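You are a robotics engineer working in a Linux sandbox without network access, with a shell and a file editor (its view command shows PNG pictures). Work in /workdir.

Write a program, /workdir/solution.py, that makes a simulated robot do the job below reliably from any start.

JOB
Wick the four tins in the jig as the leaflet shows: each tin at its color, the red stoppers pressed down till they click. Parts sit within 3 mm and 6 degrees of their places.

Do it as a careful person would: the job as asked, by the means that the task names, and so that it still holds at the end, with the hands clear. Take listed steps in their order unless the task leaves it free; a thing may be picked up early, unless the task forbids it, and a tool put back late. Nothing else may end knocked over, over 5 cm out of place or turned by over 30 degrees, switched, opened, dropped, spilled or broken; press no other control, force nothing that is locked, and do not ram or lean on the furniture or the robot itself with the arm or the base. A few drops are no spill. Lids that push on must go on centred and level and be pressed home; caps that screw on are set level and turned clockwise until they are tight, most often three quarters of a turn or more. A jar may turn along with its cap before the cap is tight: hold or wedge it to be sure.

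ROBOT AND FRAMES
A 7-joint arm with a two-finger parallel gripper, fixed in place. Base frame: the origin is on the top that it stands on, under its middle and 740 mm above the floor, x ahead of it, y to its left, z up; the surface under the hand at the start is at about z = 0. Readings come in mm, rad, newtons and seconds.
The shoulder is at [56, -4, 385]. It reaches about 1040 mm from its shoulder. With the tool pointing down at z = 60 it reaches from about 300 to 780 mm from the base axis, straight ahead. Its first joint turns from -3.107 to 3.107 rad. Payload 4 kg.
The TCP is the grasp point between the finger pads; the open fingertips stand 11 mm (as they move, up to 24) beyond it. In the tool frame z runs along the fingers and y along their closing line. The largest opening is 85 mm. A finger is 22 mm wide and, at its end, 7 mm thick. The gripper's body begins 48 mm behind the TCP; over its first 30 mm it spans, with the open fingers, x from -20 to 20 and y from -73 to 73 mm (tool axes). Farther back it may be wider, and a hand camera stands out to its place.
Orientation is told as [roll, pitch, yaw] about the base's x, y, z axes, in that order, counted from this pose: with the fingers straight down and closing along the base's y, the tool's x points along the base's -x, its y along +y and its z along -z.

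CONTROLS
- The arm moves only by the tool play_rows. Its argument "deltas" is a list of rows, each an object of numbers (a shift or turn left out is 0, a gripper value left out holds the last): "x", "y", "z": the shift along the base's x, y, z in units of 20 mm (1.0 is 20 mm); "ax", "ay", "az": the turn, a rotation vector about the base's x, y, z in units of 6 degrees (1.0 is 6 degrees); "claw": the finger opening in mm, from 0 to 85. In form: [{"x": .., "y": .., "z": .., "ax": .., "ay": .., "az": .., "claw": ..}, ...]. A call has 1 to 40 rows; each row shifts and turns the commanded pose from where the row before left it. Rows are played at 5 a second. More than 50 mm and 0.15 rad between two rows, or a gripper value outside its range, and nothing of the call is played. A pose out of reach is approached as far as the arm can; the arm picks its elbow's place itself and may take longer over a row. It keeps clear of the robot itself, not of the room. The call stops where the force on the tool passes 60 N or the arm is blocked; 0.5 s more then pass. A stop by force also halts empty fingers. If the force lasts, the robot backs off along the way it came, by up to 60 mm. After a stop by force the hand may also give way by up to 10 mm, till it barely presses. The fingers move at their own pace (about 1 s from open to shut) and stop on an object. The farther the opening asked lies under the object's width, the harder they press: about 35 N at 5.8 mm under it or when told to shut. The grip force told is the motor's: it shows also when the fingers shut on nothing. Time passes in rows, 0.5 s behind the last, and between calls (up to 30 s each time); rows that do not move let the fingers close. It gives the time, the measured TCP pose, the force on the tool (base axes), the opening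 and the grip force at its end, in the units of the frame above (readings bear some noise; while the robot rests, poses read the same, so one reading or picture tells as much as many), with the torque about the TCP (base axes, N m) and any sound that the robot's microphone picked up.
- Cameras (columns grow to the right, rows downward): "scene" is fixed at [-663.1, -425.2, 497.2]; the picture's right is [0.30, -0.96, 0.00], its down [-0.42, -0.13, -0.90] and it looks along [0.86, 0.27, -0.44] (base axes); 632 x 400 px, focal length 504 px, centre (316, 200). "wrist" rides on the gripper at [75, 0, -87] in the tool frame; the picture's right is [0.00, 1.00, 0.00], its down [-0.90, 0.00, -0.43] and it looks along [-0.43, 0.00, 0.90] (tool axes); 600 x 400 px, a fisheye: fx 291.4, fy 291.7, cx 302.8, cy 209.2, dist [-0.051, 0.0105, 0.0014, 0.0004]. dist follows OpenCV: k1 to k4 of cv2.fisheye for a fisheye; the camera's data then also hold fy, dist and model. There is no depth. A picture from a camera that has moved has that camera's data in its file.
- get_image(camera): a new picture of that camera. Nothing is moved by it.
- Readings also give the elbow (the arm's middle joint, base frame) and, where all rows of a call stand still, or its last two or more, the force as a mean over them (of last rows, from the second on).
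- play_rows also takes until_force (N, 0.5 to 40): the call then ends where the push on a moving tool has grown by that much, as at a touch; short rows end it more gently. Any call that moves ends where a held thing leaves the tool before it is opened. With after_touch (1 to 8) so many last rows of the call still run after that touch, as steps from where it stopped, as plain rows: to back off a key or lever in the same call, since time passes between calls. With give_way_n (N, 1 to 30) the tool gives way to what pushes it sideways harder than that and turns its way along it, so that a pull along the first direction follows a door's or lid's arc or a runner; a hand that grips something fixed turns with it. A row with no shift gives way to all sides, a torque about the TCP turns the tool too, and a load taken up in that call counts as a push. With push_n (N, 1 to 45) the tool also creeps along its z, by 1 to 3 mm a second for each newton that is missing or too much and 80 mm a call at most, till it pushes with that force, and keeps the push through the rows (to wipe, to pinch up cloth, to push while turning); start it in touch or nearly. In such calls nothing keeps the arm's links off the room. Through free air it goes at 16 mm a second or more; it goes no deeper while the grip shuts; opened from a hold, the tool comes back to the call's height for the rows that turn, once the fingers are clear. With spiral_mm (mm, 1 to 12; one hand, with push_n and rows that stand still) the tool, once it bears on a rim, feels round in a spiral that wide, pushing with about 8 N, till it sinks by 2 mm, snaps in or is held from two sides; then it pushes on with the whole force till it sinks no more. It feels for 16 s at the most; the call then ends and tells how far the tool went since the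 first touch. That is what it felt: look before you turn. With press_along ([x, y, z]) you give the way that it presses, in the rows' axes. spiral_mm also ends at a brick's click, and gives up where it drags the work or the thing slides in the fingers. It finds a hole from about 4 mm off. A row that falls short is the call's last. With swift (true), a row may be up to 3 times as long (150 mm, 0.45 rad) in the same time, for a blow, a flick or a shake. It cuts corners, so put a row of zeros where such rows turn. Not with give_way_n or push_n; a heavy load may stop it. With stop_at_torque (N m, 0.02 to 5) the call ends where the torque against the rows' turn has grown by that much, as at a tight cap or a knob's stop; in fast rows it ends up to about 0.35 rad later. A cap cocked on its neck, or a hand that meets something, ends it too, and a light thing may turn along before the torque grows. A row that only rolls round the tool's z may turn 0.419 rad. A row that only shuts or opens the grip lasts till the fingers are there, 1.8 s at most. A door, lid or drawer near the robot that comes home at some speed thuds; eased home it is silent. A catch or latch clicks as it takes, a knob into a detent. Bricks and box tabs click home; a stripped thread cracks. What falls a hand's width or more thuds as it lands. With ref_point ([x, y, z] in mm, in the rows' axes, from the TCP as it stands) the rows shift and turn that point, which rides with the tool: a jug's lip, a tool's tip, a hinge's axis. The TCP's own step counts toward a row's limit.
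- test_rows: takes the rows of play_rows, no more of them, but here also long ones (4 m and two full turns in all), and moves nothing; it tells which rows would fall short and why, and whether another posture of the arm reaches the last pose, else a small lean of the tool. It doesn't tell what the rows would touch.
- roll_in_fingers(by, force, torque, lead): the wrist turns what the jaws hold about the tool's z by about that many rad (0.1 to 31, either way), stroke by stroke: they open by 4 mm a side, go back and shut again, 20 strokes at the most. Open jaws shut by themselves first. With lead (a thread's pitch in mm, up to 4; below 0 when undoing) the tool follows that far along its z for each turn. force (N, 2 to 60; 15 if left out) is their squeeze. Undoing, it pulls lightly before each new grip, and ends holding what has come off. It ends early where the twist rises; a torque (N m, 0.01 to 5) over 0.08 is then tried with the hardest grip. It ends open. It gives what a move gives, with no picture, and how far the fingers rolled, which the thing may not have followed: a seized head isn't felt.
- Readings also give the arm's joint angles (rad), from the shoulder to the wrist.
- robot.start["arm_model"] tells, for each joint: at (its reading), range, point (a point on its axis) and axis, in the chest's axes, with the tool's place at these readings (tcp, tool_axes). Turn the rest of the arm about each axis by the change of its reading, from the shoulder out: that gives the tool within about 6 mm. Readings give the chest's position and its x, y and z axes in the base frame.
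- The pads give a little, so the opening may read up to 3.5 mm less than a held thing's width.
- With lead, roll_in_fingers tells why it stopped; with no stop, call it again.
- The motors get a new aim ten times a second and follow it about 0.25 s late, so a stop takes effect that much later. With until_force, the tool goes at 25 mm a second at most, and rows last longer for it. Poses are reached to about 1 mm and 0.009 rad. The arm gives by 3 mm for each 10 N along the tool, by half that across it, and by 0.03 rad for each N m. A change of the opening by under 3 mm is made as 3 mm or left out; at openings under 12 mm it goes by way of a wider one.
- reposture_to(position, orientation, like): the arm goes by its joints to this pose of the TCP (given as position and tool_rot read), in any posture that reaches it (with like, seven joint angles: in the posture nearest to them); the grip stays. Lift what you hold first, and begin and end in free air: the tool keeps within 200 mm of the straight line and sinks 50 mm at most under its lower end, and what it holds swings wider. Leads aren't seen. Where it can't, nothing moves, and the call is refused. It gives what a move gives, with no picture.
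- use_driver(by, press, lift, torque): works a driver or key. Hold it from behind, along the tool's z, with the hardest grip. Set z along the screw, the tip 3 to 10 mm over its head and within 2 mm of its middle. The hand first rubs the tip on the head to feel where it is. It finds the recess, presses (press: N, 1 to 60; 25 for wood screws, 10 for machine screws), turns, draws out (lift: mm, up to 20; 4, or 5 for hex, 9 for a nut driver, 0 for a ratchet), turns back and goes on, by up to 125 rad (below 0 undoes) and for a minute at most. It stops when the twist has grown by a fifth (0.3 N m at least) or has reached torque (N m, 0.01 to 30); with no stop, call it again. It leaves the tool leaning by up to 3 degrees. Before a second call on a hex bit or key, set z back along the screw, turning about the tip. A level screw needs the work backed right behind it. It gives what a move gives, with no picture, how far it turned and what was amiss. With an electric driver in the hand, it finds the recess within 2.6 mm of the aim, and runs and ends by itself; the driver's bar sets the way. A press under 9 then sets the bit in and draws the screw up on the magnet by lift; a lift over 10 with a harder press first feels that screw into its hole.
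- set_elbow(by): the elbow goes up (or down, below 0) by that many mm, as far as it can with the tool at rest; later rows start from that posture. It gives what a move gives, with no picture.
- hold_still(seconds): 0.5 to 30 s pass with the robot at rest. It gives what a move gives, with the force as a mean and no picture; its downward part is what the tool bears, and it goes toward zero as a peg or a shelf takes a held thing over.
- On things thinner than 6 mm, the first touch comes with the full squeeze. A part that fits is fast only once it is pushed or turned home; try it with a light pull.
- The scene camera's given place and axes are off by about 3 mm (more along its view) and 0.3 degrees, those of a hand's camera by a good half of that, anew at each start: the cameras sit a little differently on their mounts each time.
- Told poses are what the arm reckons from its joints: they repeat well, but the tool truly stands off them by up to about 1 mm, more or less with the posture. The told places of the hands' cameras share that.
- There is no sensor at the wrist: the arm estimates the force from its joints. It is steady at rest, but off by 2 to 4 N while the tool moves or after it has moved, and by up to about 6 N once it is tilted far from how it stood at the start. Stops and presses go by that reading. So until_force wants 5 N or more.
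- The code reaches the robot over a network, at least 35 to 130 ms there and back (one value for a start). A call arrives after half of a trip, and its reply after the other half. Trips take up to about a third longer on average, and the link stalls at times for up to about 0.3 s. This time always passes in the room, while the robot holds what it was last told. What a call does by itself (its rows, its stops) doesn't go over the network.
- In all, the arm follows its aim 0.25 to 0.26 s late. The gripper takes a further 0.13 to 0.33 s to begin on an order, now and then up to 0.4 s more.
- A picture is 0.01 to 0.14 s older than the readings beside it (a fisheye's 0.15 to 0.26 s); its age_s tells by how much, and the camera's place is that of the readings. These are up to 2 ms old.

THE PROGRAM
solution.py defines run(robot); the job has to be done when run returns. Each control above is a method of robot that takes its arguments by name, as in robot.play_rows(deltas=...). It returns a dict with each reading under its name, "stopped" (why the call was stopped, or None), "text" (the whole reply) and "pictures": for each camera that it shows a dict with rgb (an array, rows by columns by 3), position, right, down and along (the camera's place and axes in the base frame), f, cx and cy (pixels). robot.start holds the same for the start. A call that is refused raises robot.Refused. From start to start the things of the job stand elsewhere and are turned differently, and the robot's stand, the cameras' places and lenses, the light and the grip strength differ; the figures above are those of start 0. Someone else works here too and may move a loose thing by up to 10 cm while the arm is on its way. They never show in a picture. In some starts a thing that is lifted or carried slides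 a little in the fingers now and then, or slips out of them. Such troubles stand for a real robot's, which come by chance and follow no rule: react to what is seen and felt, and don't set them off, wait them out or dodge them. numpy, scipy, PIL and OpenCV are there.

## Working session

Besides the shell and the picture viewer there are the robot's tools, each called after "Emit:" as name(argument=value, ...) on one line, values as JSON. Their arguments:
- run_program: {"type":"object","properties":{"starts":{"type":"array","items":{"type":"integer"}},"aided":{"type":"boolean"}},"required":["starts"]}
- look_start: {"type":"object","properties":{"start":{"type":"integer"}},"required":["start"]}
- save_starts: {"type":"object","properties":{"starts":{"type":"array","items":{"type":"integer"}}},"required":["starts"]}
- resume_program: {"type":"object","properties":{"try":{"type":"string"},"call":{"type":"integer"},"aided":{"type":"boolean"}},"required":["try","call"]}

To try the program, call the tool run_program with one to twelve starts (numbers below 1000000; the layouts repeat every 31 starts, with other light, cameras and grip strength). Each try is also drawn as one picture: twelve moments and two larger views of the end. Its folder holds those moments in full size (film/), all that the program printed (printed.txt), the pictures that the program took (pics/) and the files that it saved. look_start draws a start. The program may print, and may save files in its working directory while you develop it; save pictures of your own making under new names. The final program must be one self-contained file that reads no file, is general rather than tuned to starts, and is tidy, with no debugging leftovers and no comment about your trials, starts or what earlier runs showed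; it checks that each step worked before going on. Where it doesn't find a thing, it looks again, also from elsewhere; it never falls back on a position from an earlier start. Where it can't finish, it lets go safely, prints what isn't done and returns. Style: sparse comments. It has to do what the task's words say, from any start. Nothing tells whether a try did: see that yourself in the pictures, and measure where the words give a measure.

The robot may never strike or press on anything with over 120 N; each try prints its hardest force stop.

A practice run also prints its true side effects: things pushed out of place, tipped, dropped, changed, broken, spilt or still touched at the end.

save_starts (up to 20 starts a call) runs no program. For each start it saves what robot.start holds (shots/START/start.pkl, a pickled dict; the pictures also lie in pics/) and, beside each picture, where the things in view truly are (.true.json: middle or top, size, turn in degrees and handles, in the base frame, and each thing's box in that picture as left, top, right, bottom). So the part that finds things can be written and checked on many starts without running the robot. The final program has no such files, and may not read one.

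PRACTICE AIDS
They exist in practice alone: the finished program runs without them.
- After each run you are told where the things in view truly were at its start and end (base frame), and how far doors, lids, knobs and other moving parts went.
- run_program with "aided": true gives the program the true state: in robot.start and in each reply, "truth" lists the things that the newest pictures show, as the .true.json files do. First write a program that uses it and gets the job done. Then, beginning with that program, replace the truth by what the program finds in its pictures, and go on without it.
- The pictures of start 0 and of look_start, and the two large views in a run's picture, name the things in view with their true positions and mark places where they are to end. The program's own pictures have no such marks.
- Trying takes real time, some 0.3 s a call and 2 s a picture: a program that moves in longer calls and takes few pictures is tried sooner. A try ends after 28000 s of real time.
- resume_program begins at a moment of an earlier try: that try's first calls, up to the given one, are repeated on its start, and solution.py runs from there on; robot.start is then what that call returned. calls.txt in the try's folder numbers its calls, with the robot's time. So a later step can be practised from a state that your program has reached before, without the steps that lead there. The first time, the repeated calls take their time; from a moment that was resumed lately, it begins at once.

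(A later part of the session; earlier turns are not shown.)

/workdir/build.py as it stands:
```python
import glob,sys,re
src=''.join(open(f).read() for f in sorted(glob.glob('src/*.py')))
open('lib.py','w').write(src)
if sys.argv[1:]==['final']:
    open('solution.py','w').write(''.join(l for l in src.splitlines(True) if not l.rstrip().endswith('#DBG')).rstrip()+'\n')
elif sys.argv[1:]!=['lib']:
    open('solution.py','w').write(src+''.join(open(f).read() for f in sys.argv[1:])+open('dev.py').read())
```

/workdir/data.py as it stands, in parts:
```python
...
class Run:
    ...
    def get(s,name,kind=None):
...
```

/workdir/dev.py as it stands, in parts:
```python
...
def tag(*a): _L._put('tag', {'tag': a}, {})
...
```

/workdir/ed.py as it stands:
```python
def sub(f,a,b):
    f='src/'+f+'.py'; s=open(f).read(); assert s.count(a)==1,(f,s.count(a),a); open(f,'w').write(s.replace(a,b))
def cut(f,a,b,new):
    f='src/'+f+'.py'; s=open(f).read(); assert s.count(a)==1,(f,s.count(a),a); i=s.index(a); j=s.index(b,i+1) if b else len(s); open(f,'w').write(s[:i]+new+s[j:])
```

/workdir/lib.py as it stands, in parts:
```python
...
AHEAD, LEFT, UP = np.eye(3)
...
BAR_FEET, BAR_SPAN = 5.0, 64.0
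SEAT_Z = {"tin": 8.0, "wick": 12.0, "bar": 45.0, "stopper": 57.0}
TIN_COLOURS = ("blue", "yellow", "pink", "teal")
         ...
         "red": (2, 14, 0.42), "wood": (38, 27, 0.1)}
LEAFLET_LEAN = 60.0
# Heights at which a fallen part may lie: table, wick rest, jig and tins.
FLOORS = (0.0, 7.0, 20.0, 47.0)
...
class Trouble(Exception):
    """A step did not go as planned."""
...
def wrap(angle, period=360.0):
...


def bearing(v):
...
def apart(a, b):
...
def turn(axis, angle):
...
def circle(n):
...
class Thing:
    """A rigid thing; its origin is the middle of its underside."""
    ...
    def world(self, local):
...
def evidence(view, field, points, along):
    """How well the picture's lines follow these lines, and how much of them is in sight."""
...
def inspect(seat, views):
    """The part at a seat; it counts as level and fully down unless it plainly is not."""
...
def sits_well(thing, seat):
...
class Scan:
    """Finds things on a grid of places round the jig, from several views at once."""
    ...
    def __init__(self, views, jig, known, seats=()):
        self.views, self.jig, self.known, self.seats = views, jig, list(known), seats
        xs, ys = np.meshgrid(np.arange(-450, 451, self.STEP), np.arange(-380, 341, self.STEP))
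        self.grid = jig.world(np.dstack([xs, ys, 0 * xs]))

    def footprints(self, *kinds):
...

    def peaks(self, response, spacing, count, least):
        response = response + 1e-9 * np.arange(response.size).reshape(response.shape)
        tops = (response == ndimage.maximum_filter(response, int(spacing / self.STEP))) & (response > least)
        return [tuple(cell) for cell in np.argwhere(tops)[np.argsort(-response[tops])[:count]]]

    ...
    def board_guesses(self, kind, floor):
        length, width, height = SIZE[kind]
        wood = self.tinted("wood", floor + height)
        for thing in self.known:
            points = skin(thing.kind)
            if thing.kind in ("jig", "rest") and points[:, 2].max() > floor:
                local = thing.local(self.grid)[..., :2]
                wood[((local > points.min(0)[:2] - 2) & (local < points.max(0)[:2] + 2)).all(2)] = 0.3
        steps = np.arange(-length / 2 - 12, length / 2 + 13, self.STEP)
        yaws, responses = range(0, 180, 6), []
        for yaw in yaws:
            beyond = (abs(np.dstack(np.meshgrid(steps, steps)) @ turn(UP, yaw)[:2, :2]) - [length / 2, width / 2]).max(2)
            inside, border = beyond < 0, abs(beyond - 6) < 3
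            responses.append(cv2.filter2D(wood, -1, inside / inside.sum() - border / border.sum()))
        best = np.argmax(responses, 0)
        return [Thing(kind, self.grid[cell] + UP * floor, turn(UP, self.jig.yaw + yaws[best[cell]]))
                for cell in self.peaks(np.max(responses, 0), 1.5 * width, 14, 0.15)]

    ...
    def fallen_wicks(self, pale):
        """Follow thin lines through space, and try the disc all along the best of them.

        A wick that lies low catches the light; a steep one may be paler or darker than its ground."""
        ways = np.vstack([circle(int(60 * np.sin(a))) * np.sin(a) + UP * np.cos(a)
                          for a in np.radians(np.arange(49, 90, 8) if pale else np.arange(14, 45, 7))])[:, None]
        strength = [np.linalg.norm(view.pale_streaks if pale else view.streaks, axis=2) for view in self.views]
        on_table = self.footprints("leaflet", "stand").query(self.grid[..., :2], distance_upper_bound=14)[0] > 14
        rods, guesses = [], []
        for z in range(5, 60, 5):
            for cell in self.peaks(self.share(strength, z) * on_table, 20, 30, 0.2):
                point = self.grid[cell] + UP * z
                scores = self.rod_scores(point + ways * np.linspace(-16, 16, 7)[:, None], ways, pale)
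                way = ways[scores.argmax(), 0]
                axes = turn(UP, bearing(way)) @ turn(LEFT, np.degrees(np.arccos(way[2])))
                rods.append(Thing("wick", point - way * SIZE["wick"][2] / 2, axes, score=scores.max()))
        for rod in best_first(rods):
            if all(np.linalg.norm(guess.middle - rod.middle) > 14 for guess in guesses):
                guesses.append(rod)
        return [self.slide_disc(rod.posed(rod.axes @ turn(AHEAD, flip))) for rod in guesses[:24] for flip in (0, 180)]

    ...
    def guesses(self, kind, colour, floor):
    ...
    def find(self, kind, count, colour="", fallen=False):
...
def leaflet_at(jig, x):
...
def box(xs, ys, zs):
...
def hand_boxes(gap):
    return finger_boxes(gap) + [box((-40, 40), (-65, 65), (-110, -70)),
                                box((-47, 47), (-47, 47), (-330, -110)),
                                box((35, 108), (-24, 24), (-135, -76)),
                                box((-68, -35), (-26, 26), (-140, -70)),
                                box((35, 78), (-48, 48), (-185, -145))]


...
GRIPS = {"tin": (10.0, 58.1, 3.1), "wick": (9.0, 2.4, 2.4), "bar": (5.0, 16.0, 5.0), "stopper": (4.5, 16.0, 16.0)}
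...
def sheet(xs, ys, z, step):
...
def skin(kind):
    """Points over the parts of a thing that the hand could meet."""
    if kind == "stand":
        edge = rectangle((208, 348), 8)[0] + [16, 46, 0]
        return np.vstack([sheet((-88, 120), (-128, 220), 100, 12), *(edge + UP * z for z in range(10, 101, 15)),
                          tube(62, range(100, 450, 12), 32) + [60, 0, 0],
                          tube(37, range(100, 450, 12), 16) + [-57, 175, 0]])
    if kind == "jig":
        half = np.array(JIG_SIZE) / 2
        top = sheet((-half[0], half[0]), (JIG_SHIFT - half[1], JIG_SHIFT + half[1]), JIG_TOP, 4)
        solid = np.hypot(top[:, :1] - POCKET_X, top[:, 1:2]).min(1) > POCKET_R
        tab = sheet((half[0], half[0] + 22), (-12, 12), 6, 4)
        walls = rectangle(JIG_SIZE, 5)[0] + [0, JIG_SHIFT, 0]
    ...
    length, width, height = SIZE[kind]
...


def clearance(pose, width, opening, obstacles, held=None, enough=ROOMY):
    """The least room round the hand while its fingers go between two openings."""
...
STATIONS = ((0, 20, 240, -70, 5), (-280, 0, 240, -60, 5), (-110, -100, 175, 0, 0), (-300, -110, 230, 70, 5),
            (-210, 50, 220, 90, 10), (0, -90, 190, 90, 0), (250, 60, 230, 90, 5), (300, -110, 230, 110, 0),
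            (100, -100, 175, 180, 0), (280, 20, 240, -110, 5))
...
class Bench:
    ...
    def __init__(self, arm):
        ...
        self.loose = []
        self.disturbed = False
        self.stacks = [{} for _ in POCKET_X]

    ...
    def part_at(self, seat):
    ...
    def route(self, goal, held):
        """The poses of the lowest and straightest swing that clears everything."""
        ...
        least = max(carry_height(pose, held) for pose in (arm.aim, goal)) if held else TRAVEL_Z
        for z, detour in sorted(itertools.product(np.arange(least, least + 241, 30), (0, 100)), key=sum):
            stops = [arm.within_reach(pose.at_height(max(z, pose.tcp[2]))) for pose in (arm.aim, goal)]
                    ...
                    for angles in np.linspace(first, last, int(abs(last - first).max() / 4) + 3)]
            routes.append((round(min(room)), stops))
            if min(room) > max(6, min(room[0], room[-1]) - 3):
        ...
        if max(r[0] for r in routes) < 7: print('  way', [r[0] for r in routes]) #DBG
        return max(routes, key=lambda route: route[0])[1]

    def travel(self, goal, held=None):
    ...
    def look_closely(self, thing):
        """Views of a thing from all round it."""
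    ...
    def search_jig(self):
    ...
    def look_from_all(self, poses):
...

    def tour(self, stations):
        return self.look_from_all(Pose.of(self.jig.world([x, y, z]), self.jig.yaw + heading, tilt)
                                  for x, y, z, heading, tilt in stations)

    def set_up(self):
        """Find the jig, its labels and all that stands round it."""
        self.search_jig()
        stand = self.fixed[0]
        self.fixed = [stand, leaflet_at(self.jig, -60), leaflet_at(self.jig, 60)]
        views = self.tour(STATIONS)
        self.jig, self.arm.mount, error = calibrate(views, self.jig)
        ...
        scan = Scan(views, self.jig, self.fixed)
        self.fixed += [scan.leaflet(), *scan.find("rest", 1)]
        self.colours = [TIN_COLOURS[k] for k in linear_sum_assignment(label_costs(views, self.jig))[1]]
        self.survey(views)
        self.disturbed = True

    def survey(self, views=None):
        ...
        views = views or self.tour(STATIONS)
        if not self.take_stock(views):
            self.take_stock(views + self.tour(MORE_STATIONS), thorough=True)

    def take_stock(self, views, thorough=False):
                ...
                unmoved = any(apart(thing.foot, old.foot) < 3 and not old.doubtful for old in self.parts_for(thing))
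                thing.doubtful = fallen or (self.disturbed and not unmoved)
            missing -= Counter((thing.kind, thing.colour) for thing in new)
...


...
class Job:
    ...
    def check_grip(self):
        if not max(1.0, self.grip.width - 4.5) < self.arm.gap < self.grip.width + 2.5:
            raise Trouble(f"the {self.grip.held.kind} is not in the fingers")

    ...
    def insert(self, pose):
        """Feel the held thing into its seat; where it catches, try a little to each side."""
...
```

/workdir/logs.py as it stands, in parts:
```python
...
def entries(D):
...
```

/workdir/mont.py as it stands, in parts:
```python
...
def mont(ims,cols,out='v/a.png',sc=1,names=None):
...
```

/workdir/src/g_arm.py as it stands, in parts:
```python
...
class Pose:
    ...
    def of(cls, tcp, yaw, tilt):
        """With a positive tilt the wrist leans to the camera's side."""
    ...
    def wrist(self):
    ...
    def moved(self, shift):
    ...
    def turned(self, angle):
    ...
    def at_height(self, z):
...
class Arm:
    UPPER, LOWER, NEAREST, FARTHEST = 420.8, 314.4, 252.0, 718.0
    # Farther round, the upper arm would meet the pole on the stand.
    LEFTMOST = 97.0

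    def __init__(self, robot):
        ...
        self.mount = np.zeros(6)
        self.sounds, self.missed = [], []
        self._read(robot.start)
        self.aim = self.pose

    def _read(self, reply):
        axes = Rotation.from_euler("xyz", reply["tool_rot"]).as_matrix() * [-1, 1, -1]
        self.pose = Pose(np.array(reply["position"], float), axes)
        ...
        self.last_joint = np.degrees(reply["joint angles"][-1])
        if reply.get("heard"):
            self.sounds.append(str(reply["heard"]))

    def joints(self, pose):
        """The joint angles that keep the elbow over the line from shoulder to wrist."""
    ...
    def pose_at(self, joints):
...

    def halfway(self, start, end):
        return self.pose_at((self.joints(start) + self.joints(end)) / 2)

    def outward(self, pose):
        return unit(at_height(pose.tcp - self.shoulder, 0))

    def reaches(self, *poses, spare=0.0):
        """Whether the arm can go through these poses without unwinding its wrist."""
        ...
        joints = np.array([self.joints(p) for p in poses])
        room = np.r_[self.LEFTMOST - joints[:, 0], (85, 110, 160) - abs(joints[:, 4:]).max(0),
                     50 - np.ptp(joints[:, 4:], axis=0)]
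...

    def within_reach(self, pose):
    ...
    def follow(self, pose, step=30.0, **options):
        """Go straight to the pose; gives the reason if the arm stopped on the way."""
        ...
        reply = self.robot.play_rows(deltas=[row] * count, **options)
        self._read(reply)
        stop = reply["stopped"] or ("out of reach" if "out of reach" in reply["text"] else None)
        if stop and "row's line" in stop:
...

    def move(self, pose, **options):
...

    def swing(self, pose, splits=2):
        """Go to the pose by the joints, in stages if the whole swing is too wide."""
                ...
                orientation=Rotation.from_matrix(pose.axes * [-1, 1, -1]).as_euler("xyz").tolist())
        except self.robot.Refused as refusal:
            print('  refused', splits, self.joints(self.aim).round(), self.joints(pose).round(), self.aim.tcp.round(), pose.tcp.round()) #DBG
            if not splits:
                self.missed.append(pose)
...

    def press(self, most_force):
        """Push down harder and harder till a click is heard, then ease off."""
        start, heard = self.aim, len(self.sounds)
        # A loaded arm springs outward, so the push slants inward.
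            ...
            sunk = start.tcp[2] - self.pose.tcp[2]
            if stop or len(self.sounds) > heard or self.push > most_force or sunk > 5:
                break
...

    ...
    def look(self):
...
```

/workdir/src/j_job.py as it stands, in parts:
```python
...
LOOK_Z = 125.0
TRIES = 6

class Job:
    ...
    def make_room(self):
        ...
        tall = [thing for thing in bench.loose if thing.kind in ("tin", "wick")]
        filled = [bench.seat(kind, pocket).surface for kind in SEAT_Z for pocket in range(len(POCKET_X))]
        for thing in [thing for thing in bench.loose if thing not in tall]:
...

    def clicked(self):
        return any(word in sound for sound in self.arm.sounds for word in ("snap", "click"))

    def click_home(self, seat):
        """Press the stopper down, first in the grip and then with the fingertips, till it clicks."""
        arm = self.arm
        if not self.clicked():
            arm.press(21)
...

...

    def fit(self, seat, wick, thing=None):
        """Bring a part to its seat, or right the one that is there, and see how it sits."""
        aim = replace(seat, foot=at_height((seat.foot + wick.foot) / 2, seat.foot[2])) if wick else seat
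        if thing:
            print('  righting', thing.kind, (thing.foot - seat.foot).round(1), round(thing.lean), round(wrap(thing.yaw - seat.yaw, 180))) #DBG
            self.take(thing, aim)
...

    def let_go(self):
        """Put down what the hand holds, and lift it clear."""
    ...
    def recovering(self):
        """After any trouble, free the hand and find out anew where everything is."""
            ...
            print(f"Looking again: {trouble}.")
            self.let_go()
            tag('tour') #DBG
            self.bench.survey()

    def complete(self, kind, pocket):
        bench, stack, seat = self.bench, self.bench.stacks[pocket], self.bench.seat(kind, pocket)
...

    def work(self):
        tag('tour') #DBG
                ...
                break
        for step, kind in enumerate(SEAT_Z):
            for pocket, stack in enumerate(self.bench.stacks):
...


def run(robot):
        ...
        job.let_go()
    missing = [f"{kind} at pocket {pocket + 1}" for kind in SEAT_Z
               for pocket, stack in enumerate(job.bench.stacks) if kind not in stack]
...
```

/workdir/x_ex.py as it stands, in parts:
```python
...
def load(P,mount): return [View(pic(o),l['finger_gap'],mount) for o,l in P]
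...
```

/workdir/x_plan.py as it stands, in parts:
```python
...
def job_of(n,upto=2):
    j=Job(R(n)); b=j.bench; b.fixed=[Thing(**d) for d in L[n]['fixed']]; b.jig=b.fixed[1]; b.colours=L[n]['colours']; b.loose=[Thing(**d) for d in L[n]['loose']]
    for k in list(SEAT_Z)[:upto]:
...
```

```bash
cd /workdir; cat > x_wall.py <<'E'
from x_plan import *; from mont import mont
ims=[]
for n in range(0,31,2):
    S=pickle.load(open('shots/%d/start.pkl'%n,'rb')); p=S['pictures']['scene']; im=p['rgb'][:,:,::-1].copy(); jig=job_of(n).bench.jig
    def px(P):
        q=(P-p['position'])@np.array([p['right'],p['down'],p['along']]).T; q=q[q[:,2]>50]; return (q[:,:2]/q[:,2:]*p['f']+[p['cx'],p['cy']]).astype(int)
    for u in px(jig.world(np.array([[x,-420,0] for x in range(-450,451,30)]))): cv2.circle(im,tuple(u),3,(0,0,255),-1)
    ims.append(im)
mont(ims,4,sc=.55,names=list(range(0,31,2)))
E
python3 x_wall.py; python3 x_trace.py 019_start20 0 12 | cut -c1-150
```

```text
0 star 0   [33.3, 458.5, 333.5] [0. 0. 0.] [0.0, 0.0, 0.0] 85.1  
1 ('tour',)
    002_ []
4 repo 0   [34.9, 458.3, 333.3] [ 0.  0. -1.] [1.2, 1.4, -1.8] 85.1  the arm was blocked (arm near the robot'
5 repo 0   [390.1, -0.3, 299.9] [-0.  8. 25.] [2.4, -0.2, 0.5] 85.1  
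    007_ [('pper', [414, -3, 7], 77, 0)]
8 repo 0   [316.3, -84.0, 240.1] [ 0. -5. 30.] [1.4, 0.7, 0.7] 85.1  
    011_ [(' bar', [320, -104, 6], 109, 0)]
11 repo 0   [383.8, 100.2, 174.4] [ 0. -0. 90.] [0.7, 1.4, 1.3] 85.1  
```

View /workdir/v/a.png

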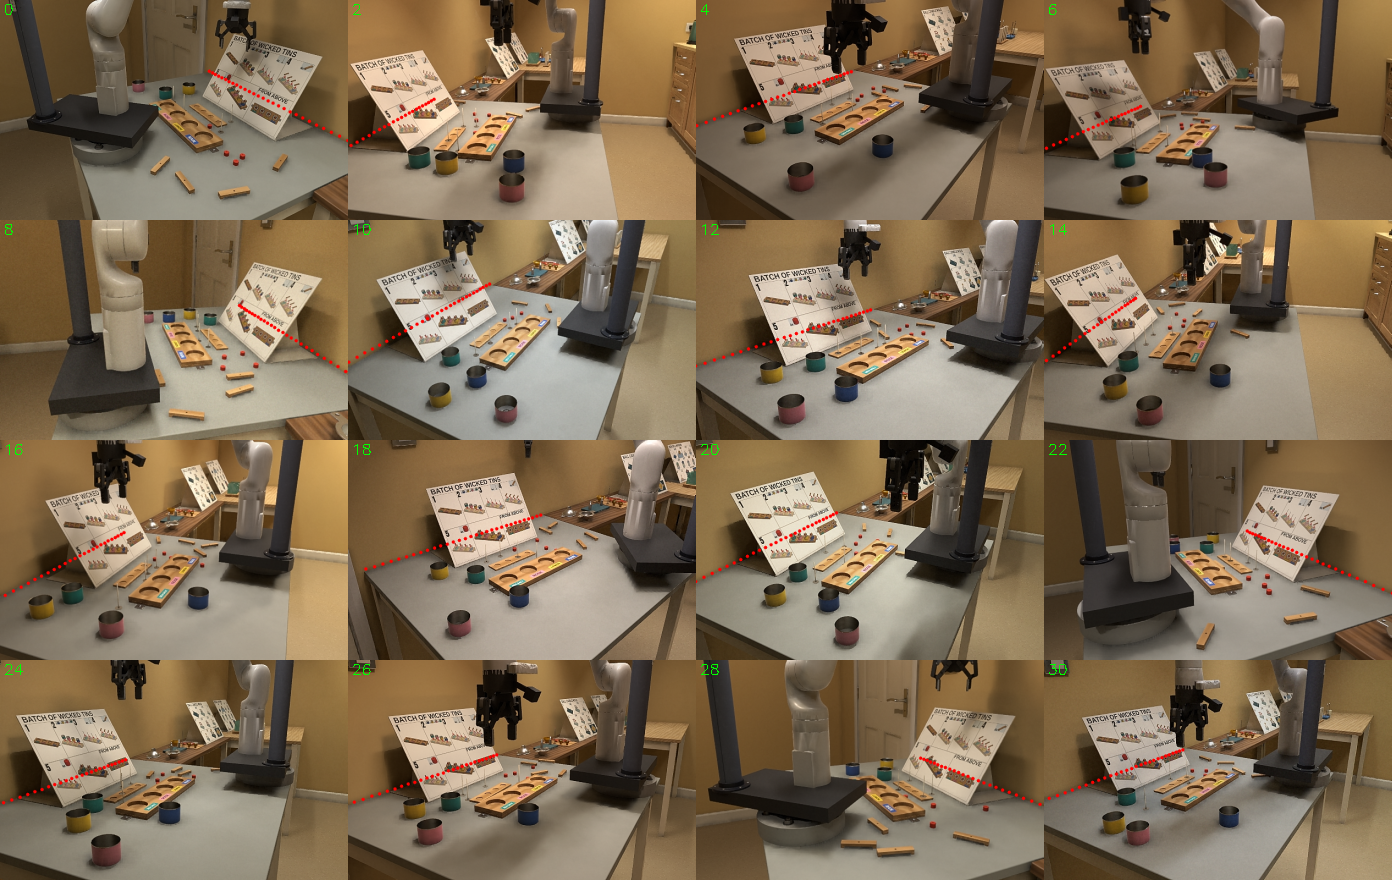

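```bash
cd /workdir && cat > t_pole.py <<'E'

def run(robot):
    arm = Arm(robot)
    for p, yaw, tilt in (((330, 380, 420), 30, -75), ((300, -150, 420), -45, -75)):
        for y in (yaw, yaw + 180):
            pose = Pose.of(np.array(p, float), y, -tilt if y == yaw else tilt - 55)
            if y == yaw + 180: continue
            pose = Pose.of(np.array(p, float), y + 180, 75)
            print(arm.joints(pose).round(), pose.wrist.round())
            try:
                robot.reposture_to(position=pose.tcp.tolist(), orientation=Rotation.from_matrix(pose.axes * [-1, 1, -1]).as_euler("xyz").tolist())
                arm.look()
            except robot.Refused as e: print(e)
E
python3 build.py t_pole.py
```

```text
(no output)
```

Emit:
run_program(starts=[20], aided=true)

```text
start 20: the program ran to its end; ended at 0 s after 2 calls; force stops 0; side effects: none; picture: runs/020_start20/film.png
truly, at the start (base frame, mm): teal tin middle [422.0, 390.0, 21.0], turned -78.0 degrees; waxed wick middle [357.0, 383.0, 37.0], turned -118.0 degrees; wick bar middle [172.0, 68.0, 6.0], turned -173.0 degrees; pink tin middle [128.0, 553.0, 21.0], turned -70.0 degrees; waxed wick middle [337.0, 241.0, 37.0], turned -57.0 degrees; wick bar middle [136.0, -144.0, 6.0], turned 161.0 degrees; yellow tin middle [392.0, 523.0, 21.0], turned -26.0 degrees; waxed wick middle [459.0, 188.0, 37.0], turned -13.0 degrees; wick bar middle [320.0, -104.0, 6.0], turned 109.0 degrees; blue tin middle [241.0, 469.0, 21.0], turned -162.0 degrees; waxed wick middle [426.0, 108.0, 37.0], turned -164.0 degrees; wick bar middle [455.0, -110.0, 6.0], turned 121.0 degrees; red wick stopper middle [342.0, 152.0, 7.0], turned -114.0 degrees; red wick stopper middle [326.0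, 5.0, 7.0], turned 111.0 degrees; red wick stopper middle [391.0, 73.0, 7.0], turned -107.0 degrees; red wick stopper middle [414.0, -3.0, 7.0], turned 77.0 degrees
truly, at the end (base frame, mm): teal tin middle [422.0, 390.0, 21.0], turned -78.0 degrees; waxed wick middle [357.0, 383.0, 37.0], turned -118.0 degrees; wick bar middle [172.0, 68.0, 6.0], turned -173.0 degrees; pink tin middle [128.0, 553.0, 21.0], turned -70.0 degrees; waxed wick middle [337.0, 241.0, 37.0], turned -57.0 degrees; wick bar middle [136.0, -144.0, 6.0], turned 161.0 degrees; yellow tin middle [392.0, 523.0, 21.0], turned -26.0 degrees; waxed wick middle [459.0, 188.0, 37.0], turned -13.0 degrees; wick bar middle [320.0, -104.0, 6.0], turned 109.0 degrees; blue tin middle [241.0, 469.0, 21.0], turned -162.0 degrees; waxed wick middle [426.0, 108.0, 37.0], turned -164.0 degrees; wick bar middle [455.0, -110.0, 6.0], turned 121.0 degrees; red wick stopper middle [342.0, 152.0, 7.0], turned -114.0 degrees; red wick stopper middle [326.0, 5.0, 7.0], turned 111.0 degrees; red wick stopper middle [391.0, 73.0, 7.0], turned -107.0 degrees; red wick stopper middle [414.0, -3.0, 7.0], turned 77.0 degrees
[ 45.  81.   0.   0. -66. 164. -69.] [589. 529. 500.]
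it found no way there; nothing moved
[-39.  48.   0.  74.  -8. 132.  -7.] [ 511. -361.  500.]
it found no way there; nothing moved
```

```bash
cd /workdir && cat > t_pole.py <<'E'

def run(robot):
    arm = Arm(robot)
    arm.swing(Pose.of(np.array([390., 0, 300]), 25, -8))
    arm.swing(Pose.of(np.array([250., -300, 300]), 120, 0))
    for az in (-45, -100):
        pose = Pose.of(at_height(arm.shoulder + 275 * turn(UP, az)[:, 0], 220), az + 180, 84)
        print(arm.joints(pose).round(), pose.wrist.round())
        arm.swing(pose); arm.look()
E
python3 build.py t_pole.py
```

```text
(no output)
```

Emit:
run_program(starts=[20], aided=true)

```text
start 20: the program crashed; ended at 26 s after 7 calls; force stops 0; side effects: none; picture: runs/021_start20/film.png
truly, at the start (base frame, mm): teal tin middle [422.0, 390.0, 21.0], turned -78.0 degrees; waxed wick middle [357.0, 383.0, 37.0], turned -118.0 degrees; wick bar middle [172.0, 68.0, 6.0], turned -173.0 degrees; pink tin middle [128.0, 553.0, 21.0], turned -70.0 degrees; waxed wick middle [337.0, 241.0, 37.0], turned -57.0 degrees; wick bar middle [136.0, -144.0, 6.0], turned 161.0 degrees; yellow tin middle [392.0, 523.0, 21.0], turned -26.0 degrees; waxed wick middle [459.0, 188.0, 37.0], turned -13.0 degrees; wick bar middle [320.0, -104.0, 6.0], turned 109.0 degrees; blue tin middle [241.0, 469.0, 21.0], turned -162.0 degrees; waxed wick middle [426.0, 108.0, 37.0], turned -164.0 degrees; wick bar middle [455.0, -110.0, 6.0], turned 121.0 degrees; red wick stopper middle [342.0, 152.0, 7.0], turned -114.0 degrees; red wick stopper middle [326.0, 5.0, 7.0], turned 111.0 degrees; red wick stopper middle [391.0, 73.0, 7.0], turned -107.0 degrees; red wick stopper middle [414.0, -3.0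, 7.0], turned 77.0 degrees
truly, at the end (base frame, mm): teal tin middle [422.0, 390.0, 21.0], turned -78.0 degrees; waxed wick middle [357.0, 383.0, 37.0], turned -118.0 degrees; wick bar middle [172.0, 68.0, 6.0], turned -173.0 degrees; pink tin middle [128.0, 553.0, 21.0], turned -70.0 degrees; waxed wick middle [337.0, 241.0, 37.0], turned -57.0 degrees; wick bar middle [136.0, -144.0, 6.0], turned 161.0 degrees; yellow tin middle [392.0, 523.0, 21.0], turned -26.0 degrees; waxed wick middle [459.0, 188.0, 37.0], turned -13.0 degrees; wick bar middle [320.0, -104.0, 6.0], turned 109.0 degrees; blue tin middle [241.0, 469.0, 21.0], turned -162.0 degrees; waxed wick middle [426.0, 108.0, 37.0], turned -164.0 degrees; wick bar middle [455.0, -110.0, 6.0], turned 121.0 degrees; red wick stopper middle [342.0, 152.0, 7.0], turned -114.0 degrees; red wick stopper middle [326.0, 5.0, 7.0], turned 111.0 degrees; red wick stopper middle [391.0, 73.0, 7.0], turned -107.0 degrees; red wick stopper middle [414.0, -3.0, 7.0], turned 77.0 degrees
[-45.  73.   0.  72.  -0. 119.   0.] [ 472. -412.  252.]
  refused 2 [-58.  14.   0. 112.  -0.  54.  -2.] [-45.  73.   0.  72.  -0. 119.   0.] [ 250. -300.  300.] [ 254. -194.  220.]
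  refused 1 [-51.  43.   0.  92.  -0.  87.  -1.] [-45.  73.   0.  72.  -0. 119.   0.] [ 249. -236.  238.] [ 254. -194.  220.]
  refused 0 [-48.  58.   0.  82.  -0. 103.  -1.] [-45.  73.   0.  72.  -0. 119.   0.] [ 249. -211.  226.] [ 254. -194.  220.]
Traceback (most recent call last):
  File "solution.py", line 1689, in run
    _run(_L)
    ~~~~^^^^
  File "solution.py", line 1662, in run
    arm.swing(pose); arm.look()
    ~~~~~~~~~^^^^^^
  File "solution.py", line 947, in swing
    self.swing(stage, splits - 1)
    ~~~~~~~~~~^^^^^^^^^^^^^^^^^^^
  File "solution.py", line 947, in swing
    self.swing(stage, splits - 1)
    ~~~~~~~~~~^^^^^^^^^^^^^^^^^^^
  File "solution.py", line 945, in swing
    raise Trouble(f"the arm cannot get there ({refusal})") from None
<run_path>.Trouble: the arm cannot get there (it found no way there; nothing moved)
```

```bash
cd /workdir && sed -i 's/275 \* turn(UP, az)\[:, 0\], 220), az + 180, 84/215 * turn(UP, az)[:, 0], 200), az + 180, 82/' t_pole.py && python3 build.py t_pole.py
```

```text
(no output)
```

Emit:
run_program(starts=[20], aided=true)

```text
start 20: the program ran to its end; ended at 31 s after 8 calls; force stops 0; side effects: none; picture: runs/022_start20/film.png
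truly, at the start (base frame, mm): teal tin middle [422.0, 390.0, 21.0], turned -78.0 degrees; waxed wick middle [357.0, 383.0, 37.0], turned -118.0 degrees; wick bar middle [172.0, 68.0, 6.0], turned -173.0 degrees; pink tin middle [128.0, 553.0, 21.0], turned -70.0 degrees; waxed wick middle [337.0, 241.0, 37.0], turned -57.0 degrees; wick bar middle [136.0, -144.0, 6.0], turned 161.0 degrees; yellow tin middle [392.0, 523.0, 21.0], turned -26.0 degrees; waxed wick middle [459.0, 188.0, 37.0], turned -13.0 degrees; wick bar middle [320.0, -104.0, 6.0], turned 109.0 degrees; blue tin middle [241.0, 469.0, 21.0], turned -162.0 degrees; waxed wick middle [426.0, 108.0, 37.0], turned -164.0 degrees; wick bar middle [455.0, -110.0, 6.0], turned 121.0 degrees; red wick stopper middle [342.0, 152.0, 7.0], turned -114.0 degrees; red wick stopper middle [326.0, 5.0, 7.0], turned 111.0 degrees; red wick stopper middle [391.0, 73.0, 7.0], turned -107.0 degrees; red wick stopper middle [414.0, -3.0, 7.0], turned 77.0 degrees
truly, at the end (base frame, mm): teal tin middle [422.0, 390.0, 21.0], turned -78.0 degrees; waxed wick middle [357.0, 383.0, 37.0], turned -118.0 degrees; wick bar middle [172.0, 68.0, 6.0], turned -173.0 degrees; pink tin middle [128.0, 553.0, 21.0], turned -70.0 degrees; waxed wick middle [337.0, 241.0, 37.0], turned -57.0 degrees; wick bar middle [136.0, -144.0, 6.0], turned 161.0 degrees; yellow tin middle [392.0, 523.0, 21.0], turned -26.0 degrees; waxed wick middle [459.0, 188.0, 37.0], turned -13.0 degrees; wick bar middle [320.0, -104.0, 6.0], turned 109.0 degrees; blue tin middle [241.0, 469.0, 21.0], turned -162.0 degrees; waxed wick middle [426.0, 108.0, 37.0], turned -164.0 degrees; wick bar middle [455.0, -110.0, 6.0], turned 121.0 degrees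; red wick stopper middle [342.0, 152.0, 7.0], turned -114.0 degrees; red wick stopper middle [326.0, 5.0, 7.0], turned 111.0 degrees; red wick stopper middle [391.0, 73.0, 7.0], turned -107.0 degrees; red wick stopper middle [414.0, -3.0, 7.0], turned 77.0 degrees
[-45.  70.   0.  87.  -0. 106.   0.] [ 429. -369.  243.]
[-100.   70.    0.   87.   -0.  106.    0.] [ -31. -514.  243.]
```

```bash
cd /workdir && python3 mont.py 2 1 $(ls runs/022_start20/pics/*wrist.png | tail -2)
```

```text
(no output)
```

View /workdir/v/a.png

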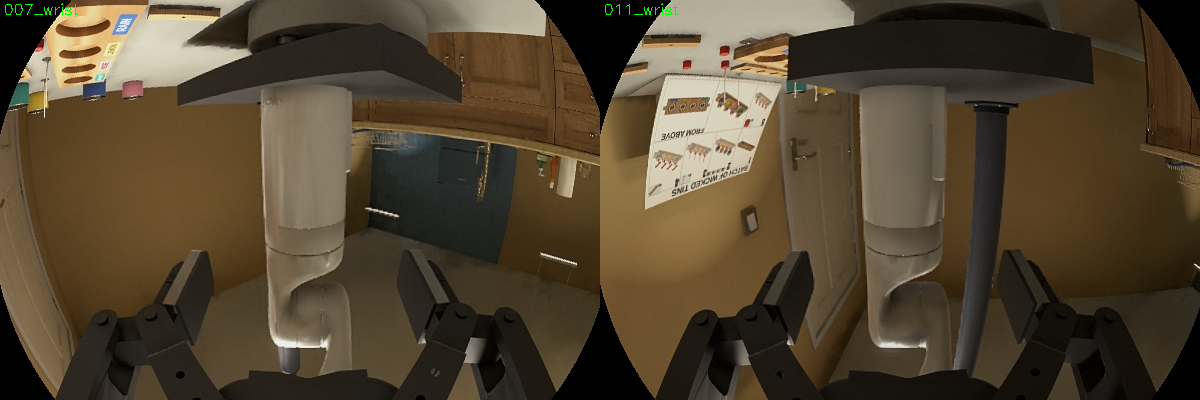

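```bash
cd /workdir && cat > p12.py <<'E'
from ed import *
sub('a_head','''LEAFLET_LEAN = 60.0
''','''LEAFLET_LEAN, WALL_Y = 60.0, -395.0
''')
sub('f_hand','''                                box((35, 108)''','''                                box((-70, 70), (-70, 70), (-365, -255)),
                                box((35, 108)''')
sub('h_plan','''    if kind == "jig":
''','''    if kind == "wall":
        return sheet((-520, 520), (0, 800), WALL_Y, 25)[:, [0, 2, 1]]
    if kind == "jig":
''')
sub('g_arm','''    # Farther round, the upper arm would meet the pole on the stand.
    LEFTMOST = 97.0
''','')
cut('g_arm','''    def halfway''','''    def outward''','''    def between(self, start, end, share):
        """A pose on the even way round the shoulder, with the hand turning as the joints allow."""
        spin = (self.joints(end) - self.joints(start))[[0, 4, 6]].sum()
        ends = np.array([[apart(p.tcp, self.shoulder), bearing(self.outward(p)), p.tcp[2], p.yaw, p.tilt]
                         for p in (start, end)])
        ends[1, 3] = start.yaw + spin + wrap(end.yaw - start.yaw - spin)
        radius, side, z, yaw, tilt = ends[0] + share * (ends[1] - ends[0])
        return Pose.of(at_height(self.shoulder + radius * turn(UP, side)[:, 0], z), yaw, tilt)

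    def swept(self, start, end):
        """Poses that a swing may pass through, whichever way the arm takes."""
        first, last = self.joints(start), self.joints(end)
        for share in np.linspace(0, 1, int(abs(last - first).max() / 4) + 3):
            yield self.pose_at(first + share * (last - first))
            yield self.between(start, end, share)

''')
sub('g_arm','''        room = np.r_[self.LEFTMOST - joints[:, 0]''','''        # Farther round, the arm would meet the pole on the stand.
        leftmost = np.interp(joints[:, 1], (28, 38), (84, 97))
        room = np.r_[leftmost - joints[:, 0]''')
sub('g_arm','''        except self.robot.Refused as refusal:''','''        except self.robot.Refused:''')
cut('g_arm','''            if not splits:''','''        self._read(reply)
        self.aim = pose''','''            if splits:
                self.swing(self.within_reach(self.between(self.aim, pose, 0.5)), splits - 1)
                self.swing(pose, splits - 1)
            else:
                self.move(pose)
            return
''')
sub('g_arm','''            self.aim = self.pose
            raise''','''            self.aim = self.pose
            self.missed.append(pose)
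            print('  SWING STOP', reply['stopped'], self.pose.tcp) #DBG
            raise''')
sub('g_arm','''    def swing(''','''    def leave_pole(self):
        angle = 65 - self.joints(self.aim)[0]
        if angle < -10:
            self.follow(Pose(self.shoulder + turn(UP, angle) @ (self.aim.tcp - self.shoulder), self.aim.turned(angle).axes))

    def swing(''')
cut('i_bench','''        for z, detour in sorted''','''            routes.append''','''        for extra, detour in sorted(itertools.product(range(0, 241, 30), (0, -10, -100, 100, -200)), key=np.linalg.norm):
            stops = [arm.within_reach(pose.at_height(max(least + extra, pose.tcp[2]))) for pose in (arm.aim, goal)]
            if detour:
                middle = arm.between(*stops, 0.5)
                stops.insert(1, arm.within_reach(middle.moved(detour * arm.outward(middle))))
                if not arm.reaches(stops[1]):
                    continue
            room = [min(clearance(pose, arm.gap, arm.gap, obstacles, held, 22), pose.tcp[2] - least + 45)
                    for leg in zip(stops, stops[1:]) for pose in arm.swept(*leg)]
''')
sub('i_bench','''        return max(routes, key=lambda route: route[0])[1]
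''','''        room, stops = max(routes, key=lambda route: route[0])
        if room < -3:
            raise Trouble("there is no clear way")
        return stops
''')
sub('i_bench','''        self.search_jig()
        stand = self.fixed[0]
        self.fixed = [stand, leaflet_at(self.jig, -60), leaflet_at(self.jig, 60)]
''','''        self.arm.leave_pole()
        self.search_jig()
        stand = self.fixed[0]
        self.fixed = [stand, replace(self.jig, kind="wall"), leaflet_at(self.jig, -60), leaflet_at(self.jig, 60)]
''')
sub('i_bench','''*scan.find("rest", 1)]''','''*scan.find("rest", 1), replace(self.jig, kind="wall")]''')
sub('j_job','''        if not max(1.0, self.grip.width - 4.5) < self.arm.gap < self.grip.width + 2.5:
            raise Trouble(f"the {self.grip.held.kind} is not in the fingers")''','''        kind, width = self.grip.held.kind, self.grip.width
        if not max(1.0, width - min(4.5, 0.6 * GRIPS[kind][2])) < self.arm.gap < width + 2.5:
            raise Trouble(f"the {kind} is not in the fingers")''')
sub('e_scan','''    def peaks(self''','''    def aligned(self, z, yaw):
        """How well the colour steps at height z follow a heading in the jig's frame."""
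        points, along = (self.grid + UP * z).reshape(-1, 1, 3), turn(UP, self.jig.yaw + yaw)[:, 0]
        found, seen = sum(np.array(evidence(view, view.borders, points, along)) for view in self.views)
        return (found / (seen + 0.5)).reshape(self.grid.shape[:2])

    def peaks(self''')
sub('e_scan','''        yaws, responses = range(0, 180, 6), []
        for yaw in yaws:
            beyond = (abs(np.dstack(np.meshgrid(steps, steps)) @ turn(UP, yaw)[:2, :2]) - [length / 2, width / 2]).max(2)
            inside, border = beyond < 0, abs(beyond - 6) < 3
            responses.append(cv2.filter2D(wood, -1, inside / inside.sum() - border / border.sum()))
''','''        # Wood that lies on wood shows only by its edges.
        edges = np.dstack([self.aligned(floor + height, yaw) for yaw in (0, 45)]) if floor else None
        yaws, responses = range(0, 180, 6), []
        for yaw in yaws:
            beyond = abs(np.dstack(np.meshgrid(steps, steps)) @ turn(UP, yaw)[:2, :2]) - [length / 2, width / 2]
            inside, border, sides = (mask / mask.sum() for mask in (
                beyond.max(2) < 0, abs(beyond.max(2) - 6) < 3, (beyond[..., 0] < 0) & (abs(beyond[..., 1]) < 1.2)))
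            response = cv2.filter2D(wood, -1, inside - border)
            if floor:
                lines = cv2.filter2D(edges @ turn(UP, 2 * yaw)[:2, 0], -1, sides)
                response = np.maximum(response, 2 * lines * cv2.filter2D(wood, -1, inside))
            responses.append(response)
''')
E
python3 p12.py && python3 build.py lib
sed -i "s/b.jig=b.fixed\[1\];/b.jig=b.fixed[1]; b.fixed.append(replace(b.jig,kind='wall'));/" x_plan.py
cat > x_last.py <<'E'
# redo the thorough stock of a run's k-th long tour: x_last.py RUN layout k kind
from x_plan import *
D,n,k,kind=sys.argv[1],int(sys.argv[2]),int(sys.argv[3]),sys.argv[4]
r=Run(D); r.groups=[[g for g in r.groups if g[0][0]=='tour' and len(g[1])>12][k]]; V,T=r.tour(); j=job_of(n,1); b=j.bench
print([(t.t['centre'],t.t['tilt']) for t in T if t.kind==kind])
known=b.fixed+[t for t in T if t.t['tilt']==0 and (t.foot[2]<1 or abs(t.foot[2]-SEAT_Z.get(t.kind,-9))<1.5) and t.kind!='rest']
s=Scan(V,r.jig,known); t0=time.time()
if kind=='bar':
  for f in FLOORS: print(f,[(g.foot[:2].astype(int).tolist(),round(g.yaw)) for g in s.guesses(kind,'',f)[:6]],round(time.time()-t0))
print([(t.middle.round().tolist(),round(t.lean),round(t.score,2)) for t in s.find(kind,3,'',True)],[(t.middle.round().tolist(),round(t.lean),round(t.score,2)) for t in getattr(s,'bad',[])[:3]],round(time.time()-t0))
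E
export OMP_NUM_THREADS=1; python3 x_last.py 019_start22 22 -2 bar > o1 2>&1 & python3 x_plan.py $(seq 0 30) > o2 2>&1; wait; cat o1; grep -o "^[0-9]* \|[a-z]*\[[-0-9 ]*\]->[0-9] NONE / spot [^;]*" o2 | tr '\n' ' '
```

```text
[([387.0, 247.0, 13.0], 180), ([283.0, 164.0, 51.0], 0), ([283.0, 256.0, 51.0], 0), ([284.0, 75.0, 51.0], 0)]
0.0 [([114, 154], 90), ([93, -47], -120), ([105, -9], 90), ([110, 88], -96), ([112, 116], 90), ([120, 660], -180)] 1
7.0 [([116, 104], 90), ([384, 250], 102), ([404, 260], 90), ([378, 192], 90), ([662, 534], 102), ([79, -15], 96)] 4
20.0 [([663, -59], 96), ([651, -135], 90), ([663, -129], 96), ([662, 540], 108), ([124, 118], 96), ([652, 486], 102)] 6
47.0 [([284, 74], -180), ([282, 164], -180), ([609, -93], 90), ([282, 254], -180), ([-50, -239], 108), ([123, 18], 90)] 9
[([387.0, 248.0, 14.0], 180, np.float64(0.57))] [([-43.0, -268.0, 67.0], 51, np.float64(0.33)), ([113.0, -17.0, 7.0], 115, np.float64(0.31)), ([678.0, -42.0, 5.0], 32, np.float64(0.31))] 62
0  1  2  3  4  5  6  7  8  9  10  11  12  13  14  15  16  17  18  19  bar[152 122]->3 NONE / spot NONE 20  21  22  23  24  25  26  27  28  29  30  bar[146  75]->3 NONE / spot t31 y-166 k-27 o0 w41 c7.9 $15 
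```

```bash
cd /workdir && cat > x_slips.py <<'E'
from logs import *; from lib import *
import glob,sys
for D in sorted(glob.glob('runs/'+sys.argv[1]+'*')):
    r=D.split('/')[1]
    try: E=entries(D)
    except Exception as e: continue
    t=None
    for i,(n,a,o) in enumerate(E):
        if n=='note' and a['what']=='at': t=a
        if 'left the tool' in str(o.get('stopped')) and t:
            T=[x for _,_,q in E[i:i+45] for x in q.get('truth') or [] if x['name'].endswith(t['kind']) and 'file' in q]
            m=Thing(t['kind'],t['foot'],t['axes']).middle; x=min(T,key=lambda x:apart(x['centre'],m),default=None)
            print(r,i,n[:4],t['kind'],o['stopped'][8:16],'z%d'%o['position'][2],o.get('heard',''),x and ('moved %d tilt %d'%(apart(x['centre'],m),x['tilt'])))
E
python3 x_slips.py 01
```

```text
012_start17 304 play wick in row 5 z198  moved 0 tilt 0
014_start20 767 play stopper in row 1 z100  moved 59 tilt 0
014_start26 578 repo stopper  thing l z164 thud moved 125 tilt 0
014_start27 60 play tin in row 5 z165  moved 48 tilt 0
015_start4 415 play wick in row 4 z162  moved 0 tilt 0
015_start7 403 play bar in row 6 z164 thud moved 164 tilt 90
017_start11 613 play wick in row 5 z165  moved 2 tilt 77
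017_start30 969 play wick in row 5 z146  moved 11 tilt 76
018_start94 246 play wick in row 4 z167  moved 0 tilt 0
019_start11 1175 play bar in row 5 z35  moved 51 tilt 180
019_start19 165 play tin in row 4 z160 thud moved 69 tilt 0
019_start19 335 play wick in row 4 z164  moved 0 tilt 0
019_start19 554 play wick in row 4 z185  moved 3 tilt 0
019_start19 638 play wick in row 4 z198  moved 1 tilt 0
019_start19 756 play wick in row 4 z183  moved 3 tilt 0
019_start20 292 play tin in row 5 z164 thud moved 79 tilt 0
019_start22 386 play wick in row 4 z186  moved 2 tilt 0
```

```bash
cd /workdir && cat > p13.py <<'E'
from ed import *
sub('e_scan','''np.arange(-380, 341, self.STEP))
        self.grid = jig.world(np.dstack([xs, ys, 0 * xs]))
''','''np.arange(-350, 341, self.STEP))
        self.grid = jig.world(np.dstack([xs, ys, 0 * xs]))
        self.uncovered = self.footprints("leaflet", "stand").query(self.grid[..., :2], distance_upper_bound=9)[0] > 9
''')
sub('e_scan','''        response = response + 1e-9 *''','''        response = response * self.uncovered + 1e-9 *''')
sub('e_scan','''        on_table = self.footprints("leaflet", "stand").query(self.grid[..., :2], distance_upper_bound=14)[0] > 14
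''','')
sub('e_scan','''self.share(strength, z) * on_table''','''self.share(strength, z)''')
sub('g_arm','''self.sounds, self.missed = [], []''','''self.clicks, self.missed = [], []''')
sub('g_arm','''        if reply.get("heard"):
            self.sounds.append(str(reply["heard"]))
''','''        if any(word in str(reply.get("heard")) for word in ("snap", "click")):
            self.clicks.append(self.pose.tcp)

    def clicked_at(self, place):
        return any(apart(click, place) < 40 for click in self.clicks)
''')
sub('g_arm','''start, heard = self.aim, len(self.sounds)''','''start = self.aim''')
sub('g_arm','''len(self.sounds) > heard''','''self.clicked_at(start.tcp)''')
cut('j_job','''    def clicked(self)''','''    def click_home''','')
s=open('src/j_job.py').read().replace('self.clicked()','arm.clicked_at(seat.foot)'); open('src/j_job.py','w').write(s)
cut('j_job','''    def complete(self''','''    def work''','''    def accept(self, seat, stack):
        """Count the part at the seat as done if it sits well."""
        thing = self.bench.part_at(seat)
        if thing and sits_well(thing, seat) and (seat.kind != "stopper" or self.arm.clicked_at(seat.foot)):
            self.bench.loose.remove(thing)
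            stack[seat.kind] = thing
        return seat.kind in stack

''')
cut('j_job','''        for step, kind in enumerate(SEAT_Z):''','''

def run(''','''        tries = Counter()
        while steps := [(len(stack), pocket) for pocket, stack in enumerate(self.bench.stacks)
                        if len(stack) < len(PARTS) and tries[len(stack), pocket] < TRIES]:
            step, pocket = min(steps)
            tries[step, pocket] += 1
            seat, stack = self.bench.seat(PARTS[step], pocket), self.bench.stacks[pocket]
            if not self.accept(seat, stack):
                with self.recovering():
                    self.fit(seat, stack.get("wick"))
                self.accept(seat, stack)
''')
sub('j_job','''def fit(self, seat, wick, thing=None):''','''def fit(self, seat, wick):''')
sub('j_job','''        if thing:
            print('  righting\'''','''        if thing := self.bench.part_at(seat):
            print('  righting\'''')
sub('j_job','TRIES = 6','TRIES = 8')
sub('j_job','for kind in SEAT_Z for pocket in range','for kind in PARTS for pocket in range')
sub('j_job','''" for kind in SEAT_Z''','''" for kind in PARTS''')
sub('j_job','''            self.let_go()
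            tag('tour') #DBG
            self.bench.survey()
''','''            self.let_go()
            tag('tour') #DBG
            self.bench.survey_again()
''')
sub('a_head','''SEAT_Z =''','''PARTS = ("tin", "wick", "bar", "stopper")
SEAT_Z =''')
sub('i_bench','''        self.disturbed = False
''','''        self.mishaps = 0
''')
cut('i_bench','''    def tour(''','''    def set_up''','''    def tour(self, stations):
        """Views of the whole table, from slightly other places each time."""
        shift = turn(UP, 137 * self.mishaps)[:, 0] * min(20, 10 * self.mishaps)
        return self.look_from_all(Pose.of(self.jig.world(shift + [x, y, z]), self.jig.yaw + heading + shift[0], tilt)
                                  for x, y, z, heading, tilt in stations)

''')
cut('i_bench','''        self.disturbed = True''','''        if not self.take_stock(views)''','''
    def survey_again(self):
        """After a mishap; a seated part that has been knocked counts as loose again."""
        def stands(thing, views):
            seen = inspect(thing, views)
            print('  stands?', thing.kind, round(seen.score, 2), (seen.foot - thing.foot).round(1), round(seen.lean)) if not (seen.score > 0.25 and sits_well(seen, thing)) else 0 #DBG
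            return seen.score > 0.25 and sits_well(seen, thing)

        self.mishaps += 1
        views = self.tour(STATIONS)
        for pocket, stack in enumerate(self.stacks):
            top = self.seat(PARTS[len(stack) - 1], pocket)
            if stack and not stands(top, views) and not stands(top, self.look_closely(top)):
                stack.popitem()
        self.survey(views)

    def survey(self, views):
        """Find the parts that are not yet seated; where some do not show, look from elsewhere too."""
''')
sub('i_bench','''(self.disturbed and not unmoved)''','''(self.mishaps > 0 and not unmoved)''')
E
python3 p13.py && python3 build.py t_sab.py; python3 - <<'E'
import sys; sys.path.insert(0,'/workdir')
from logs import *
import collections,glob
C=collections.Counter()
for D in glob.glob('/workdir/runs/01[89]*'):
    for n,a,o in entries(D):
        if n=='tag': t=a['tag'][:2] if a['tag'][0]!='cal' else 'cal'
        if o.get('heard'): C[t,str(o['heard'])]+=1
print(C)
E
cat >> dev.py <<'E'

import builtins as _b
_lines = []
def print(*a):
    s = ' '.join(map(str, a)); _lines.append(s)
    with open('full.txt', 'a') as f: f.write(s + '\n')
    if not s.startswith(('  stock', '  exam', '  top press True', '  aside')): _b.print(s[:110])
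E
python3 build.py t_sab.py
```

```text
Counter({(('over', 'stopper'), 'snap'): 63, (('at', 'wick'), 'thud'): 6, (('at', 'stopper'), 'thud'): 6, (('at', 'tin'), 'thud'): 3, (('at', 'bar'), 'thud'): 2})
```

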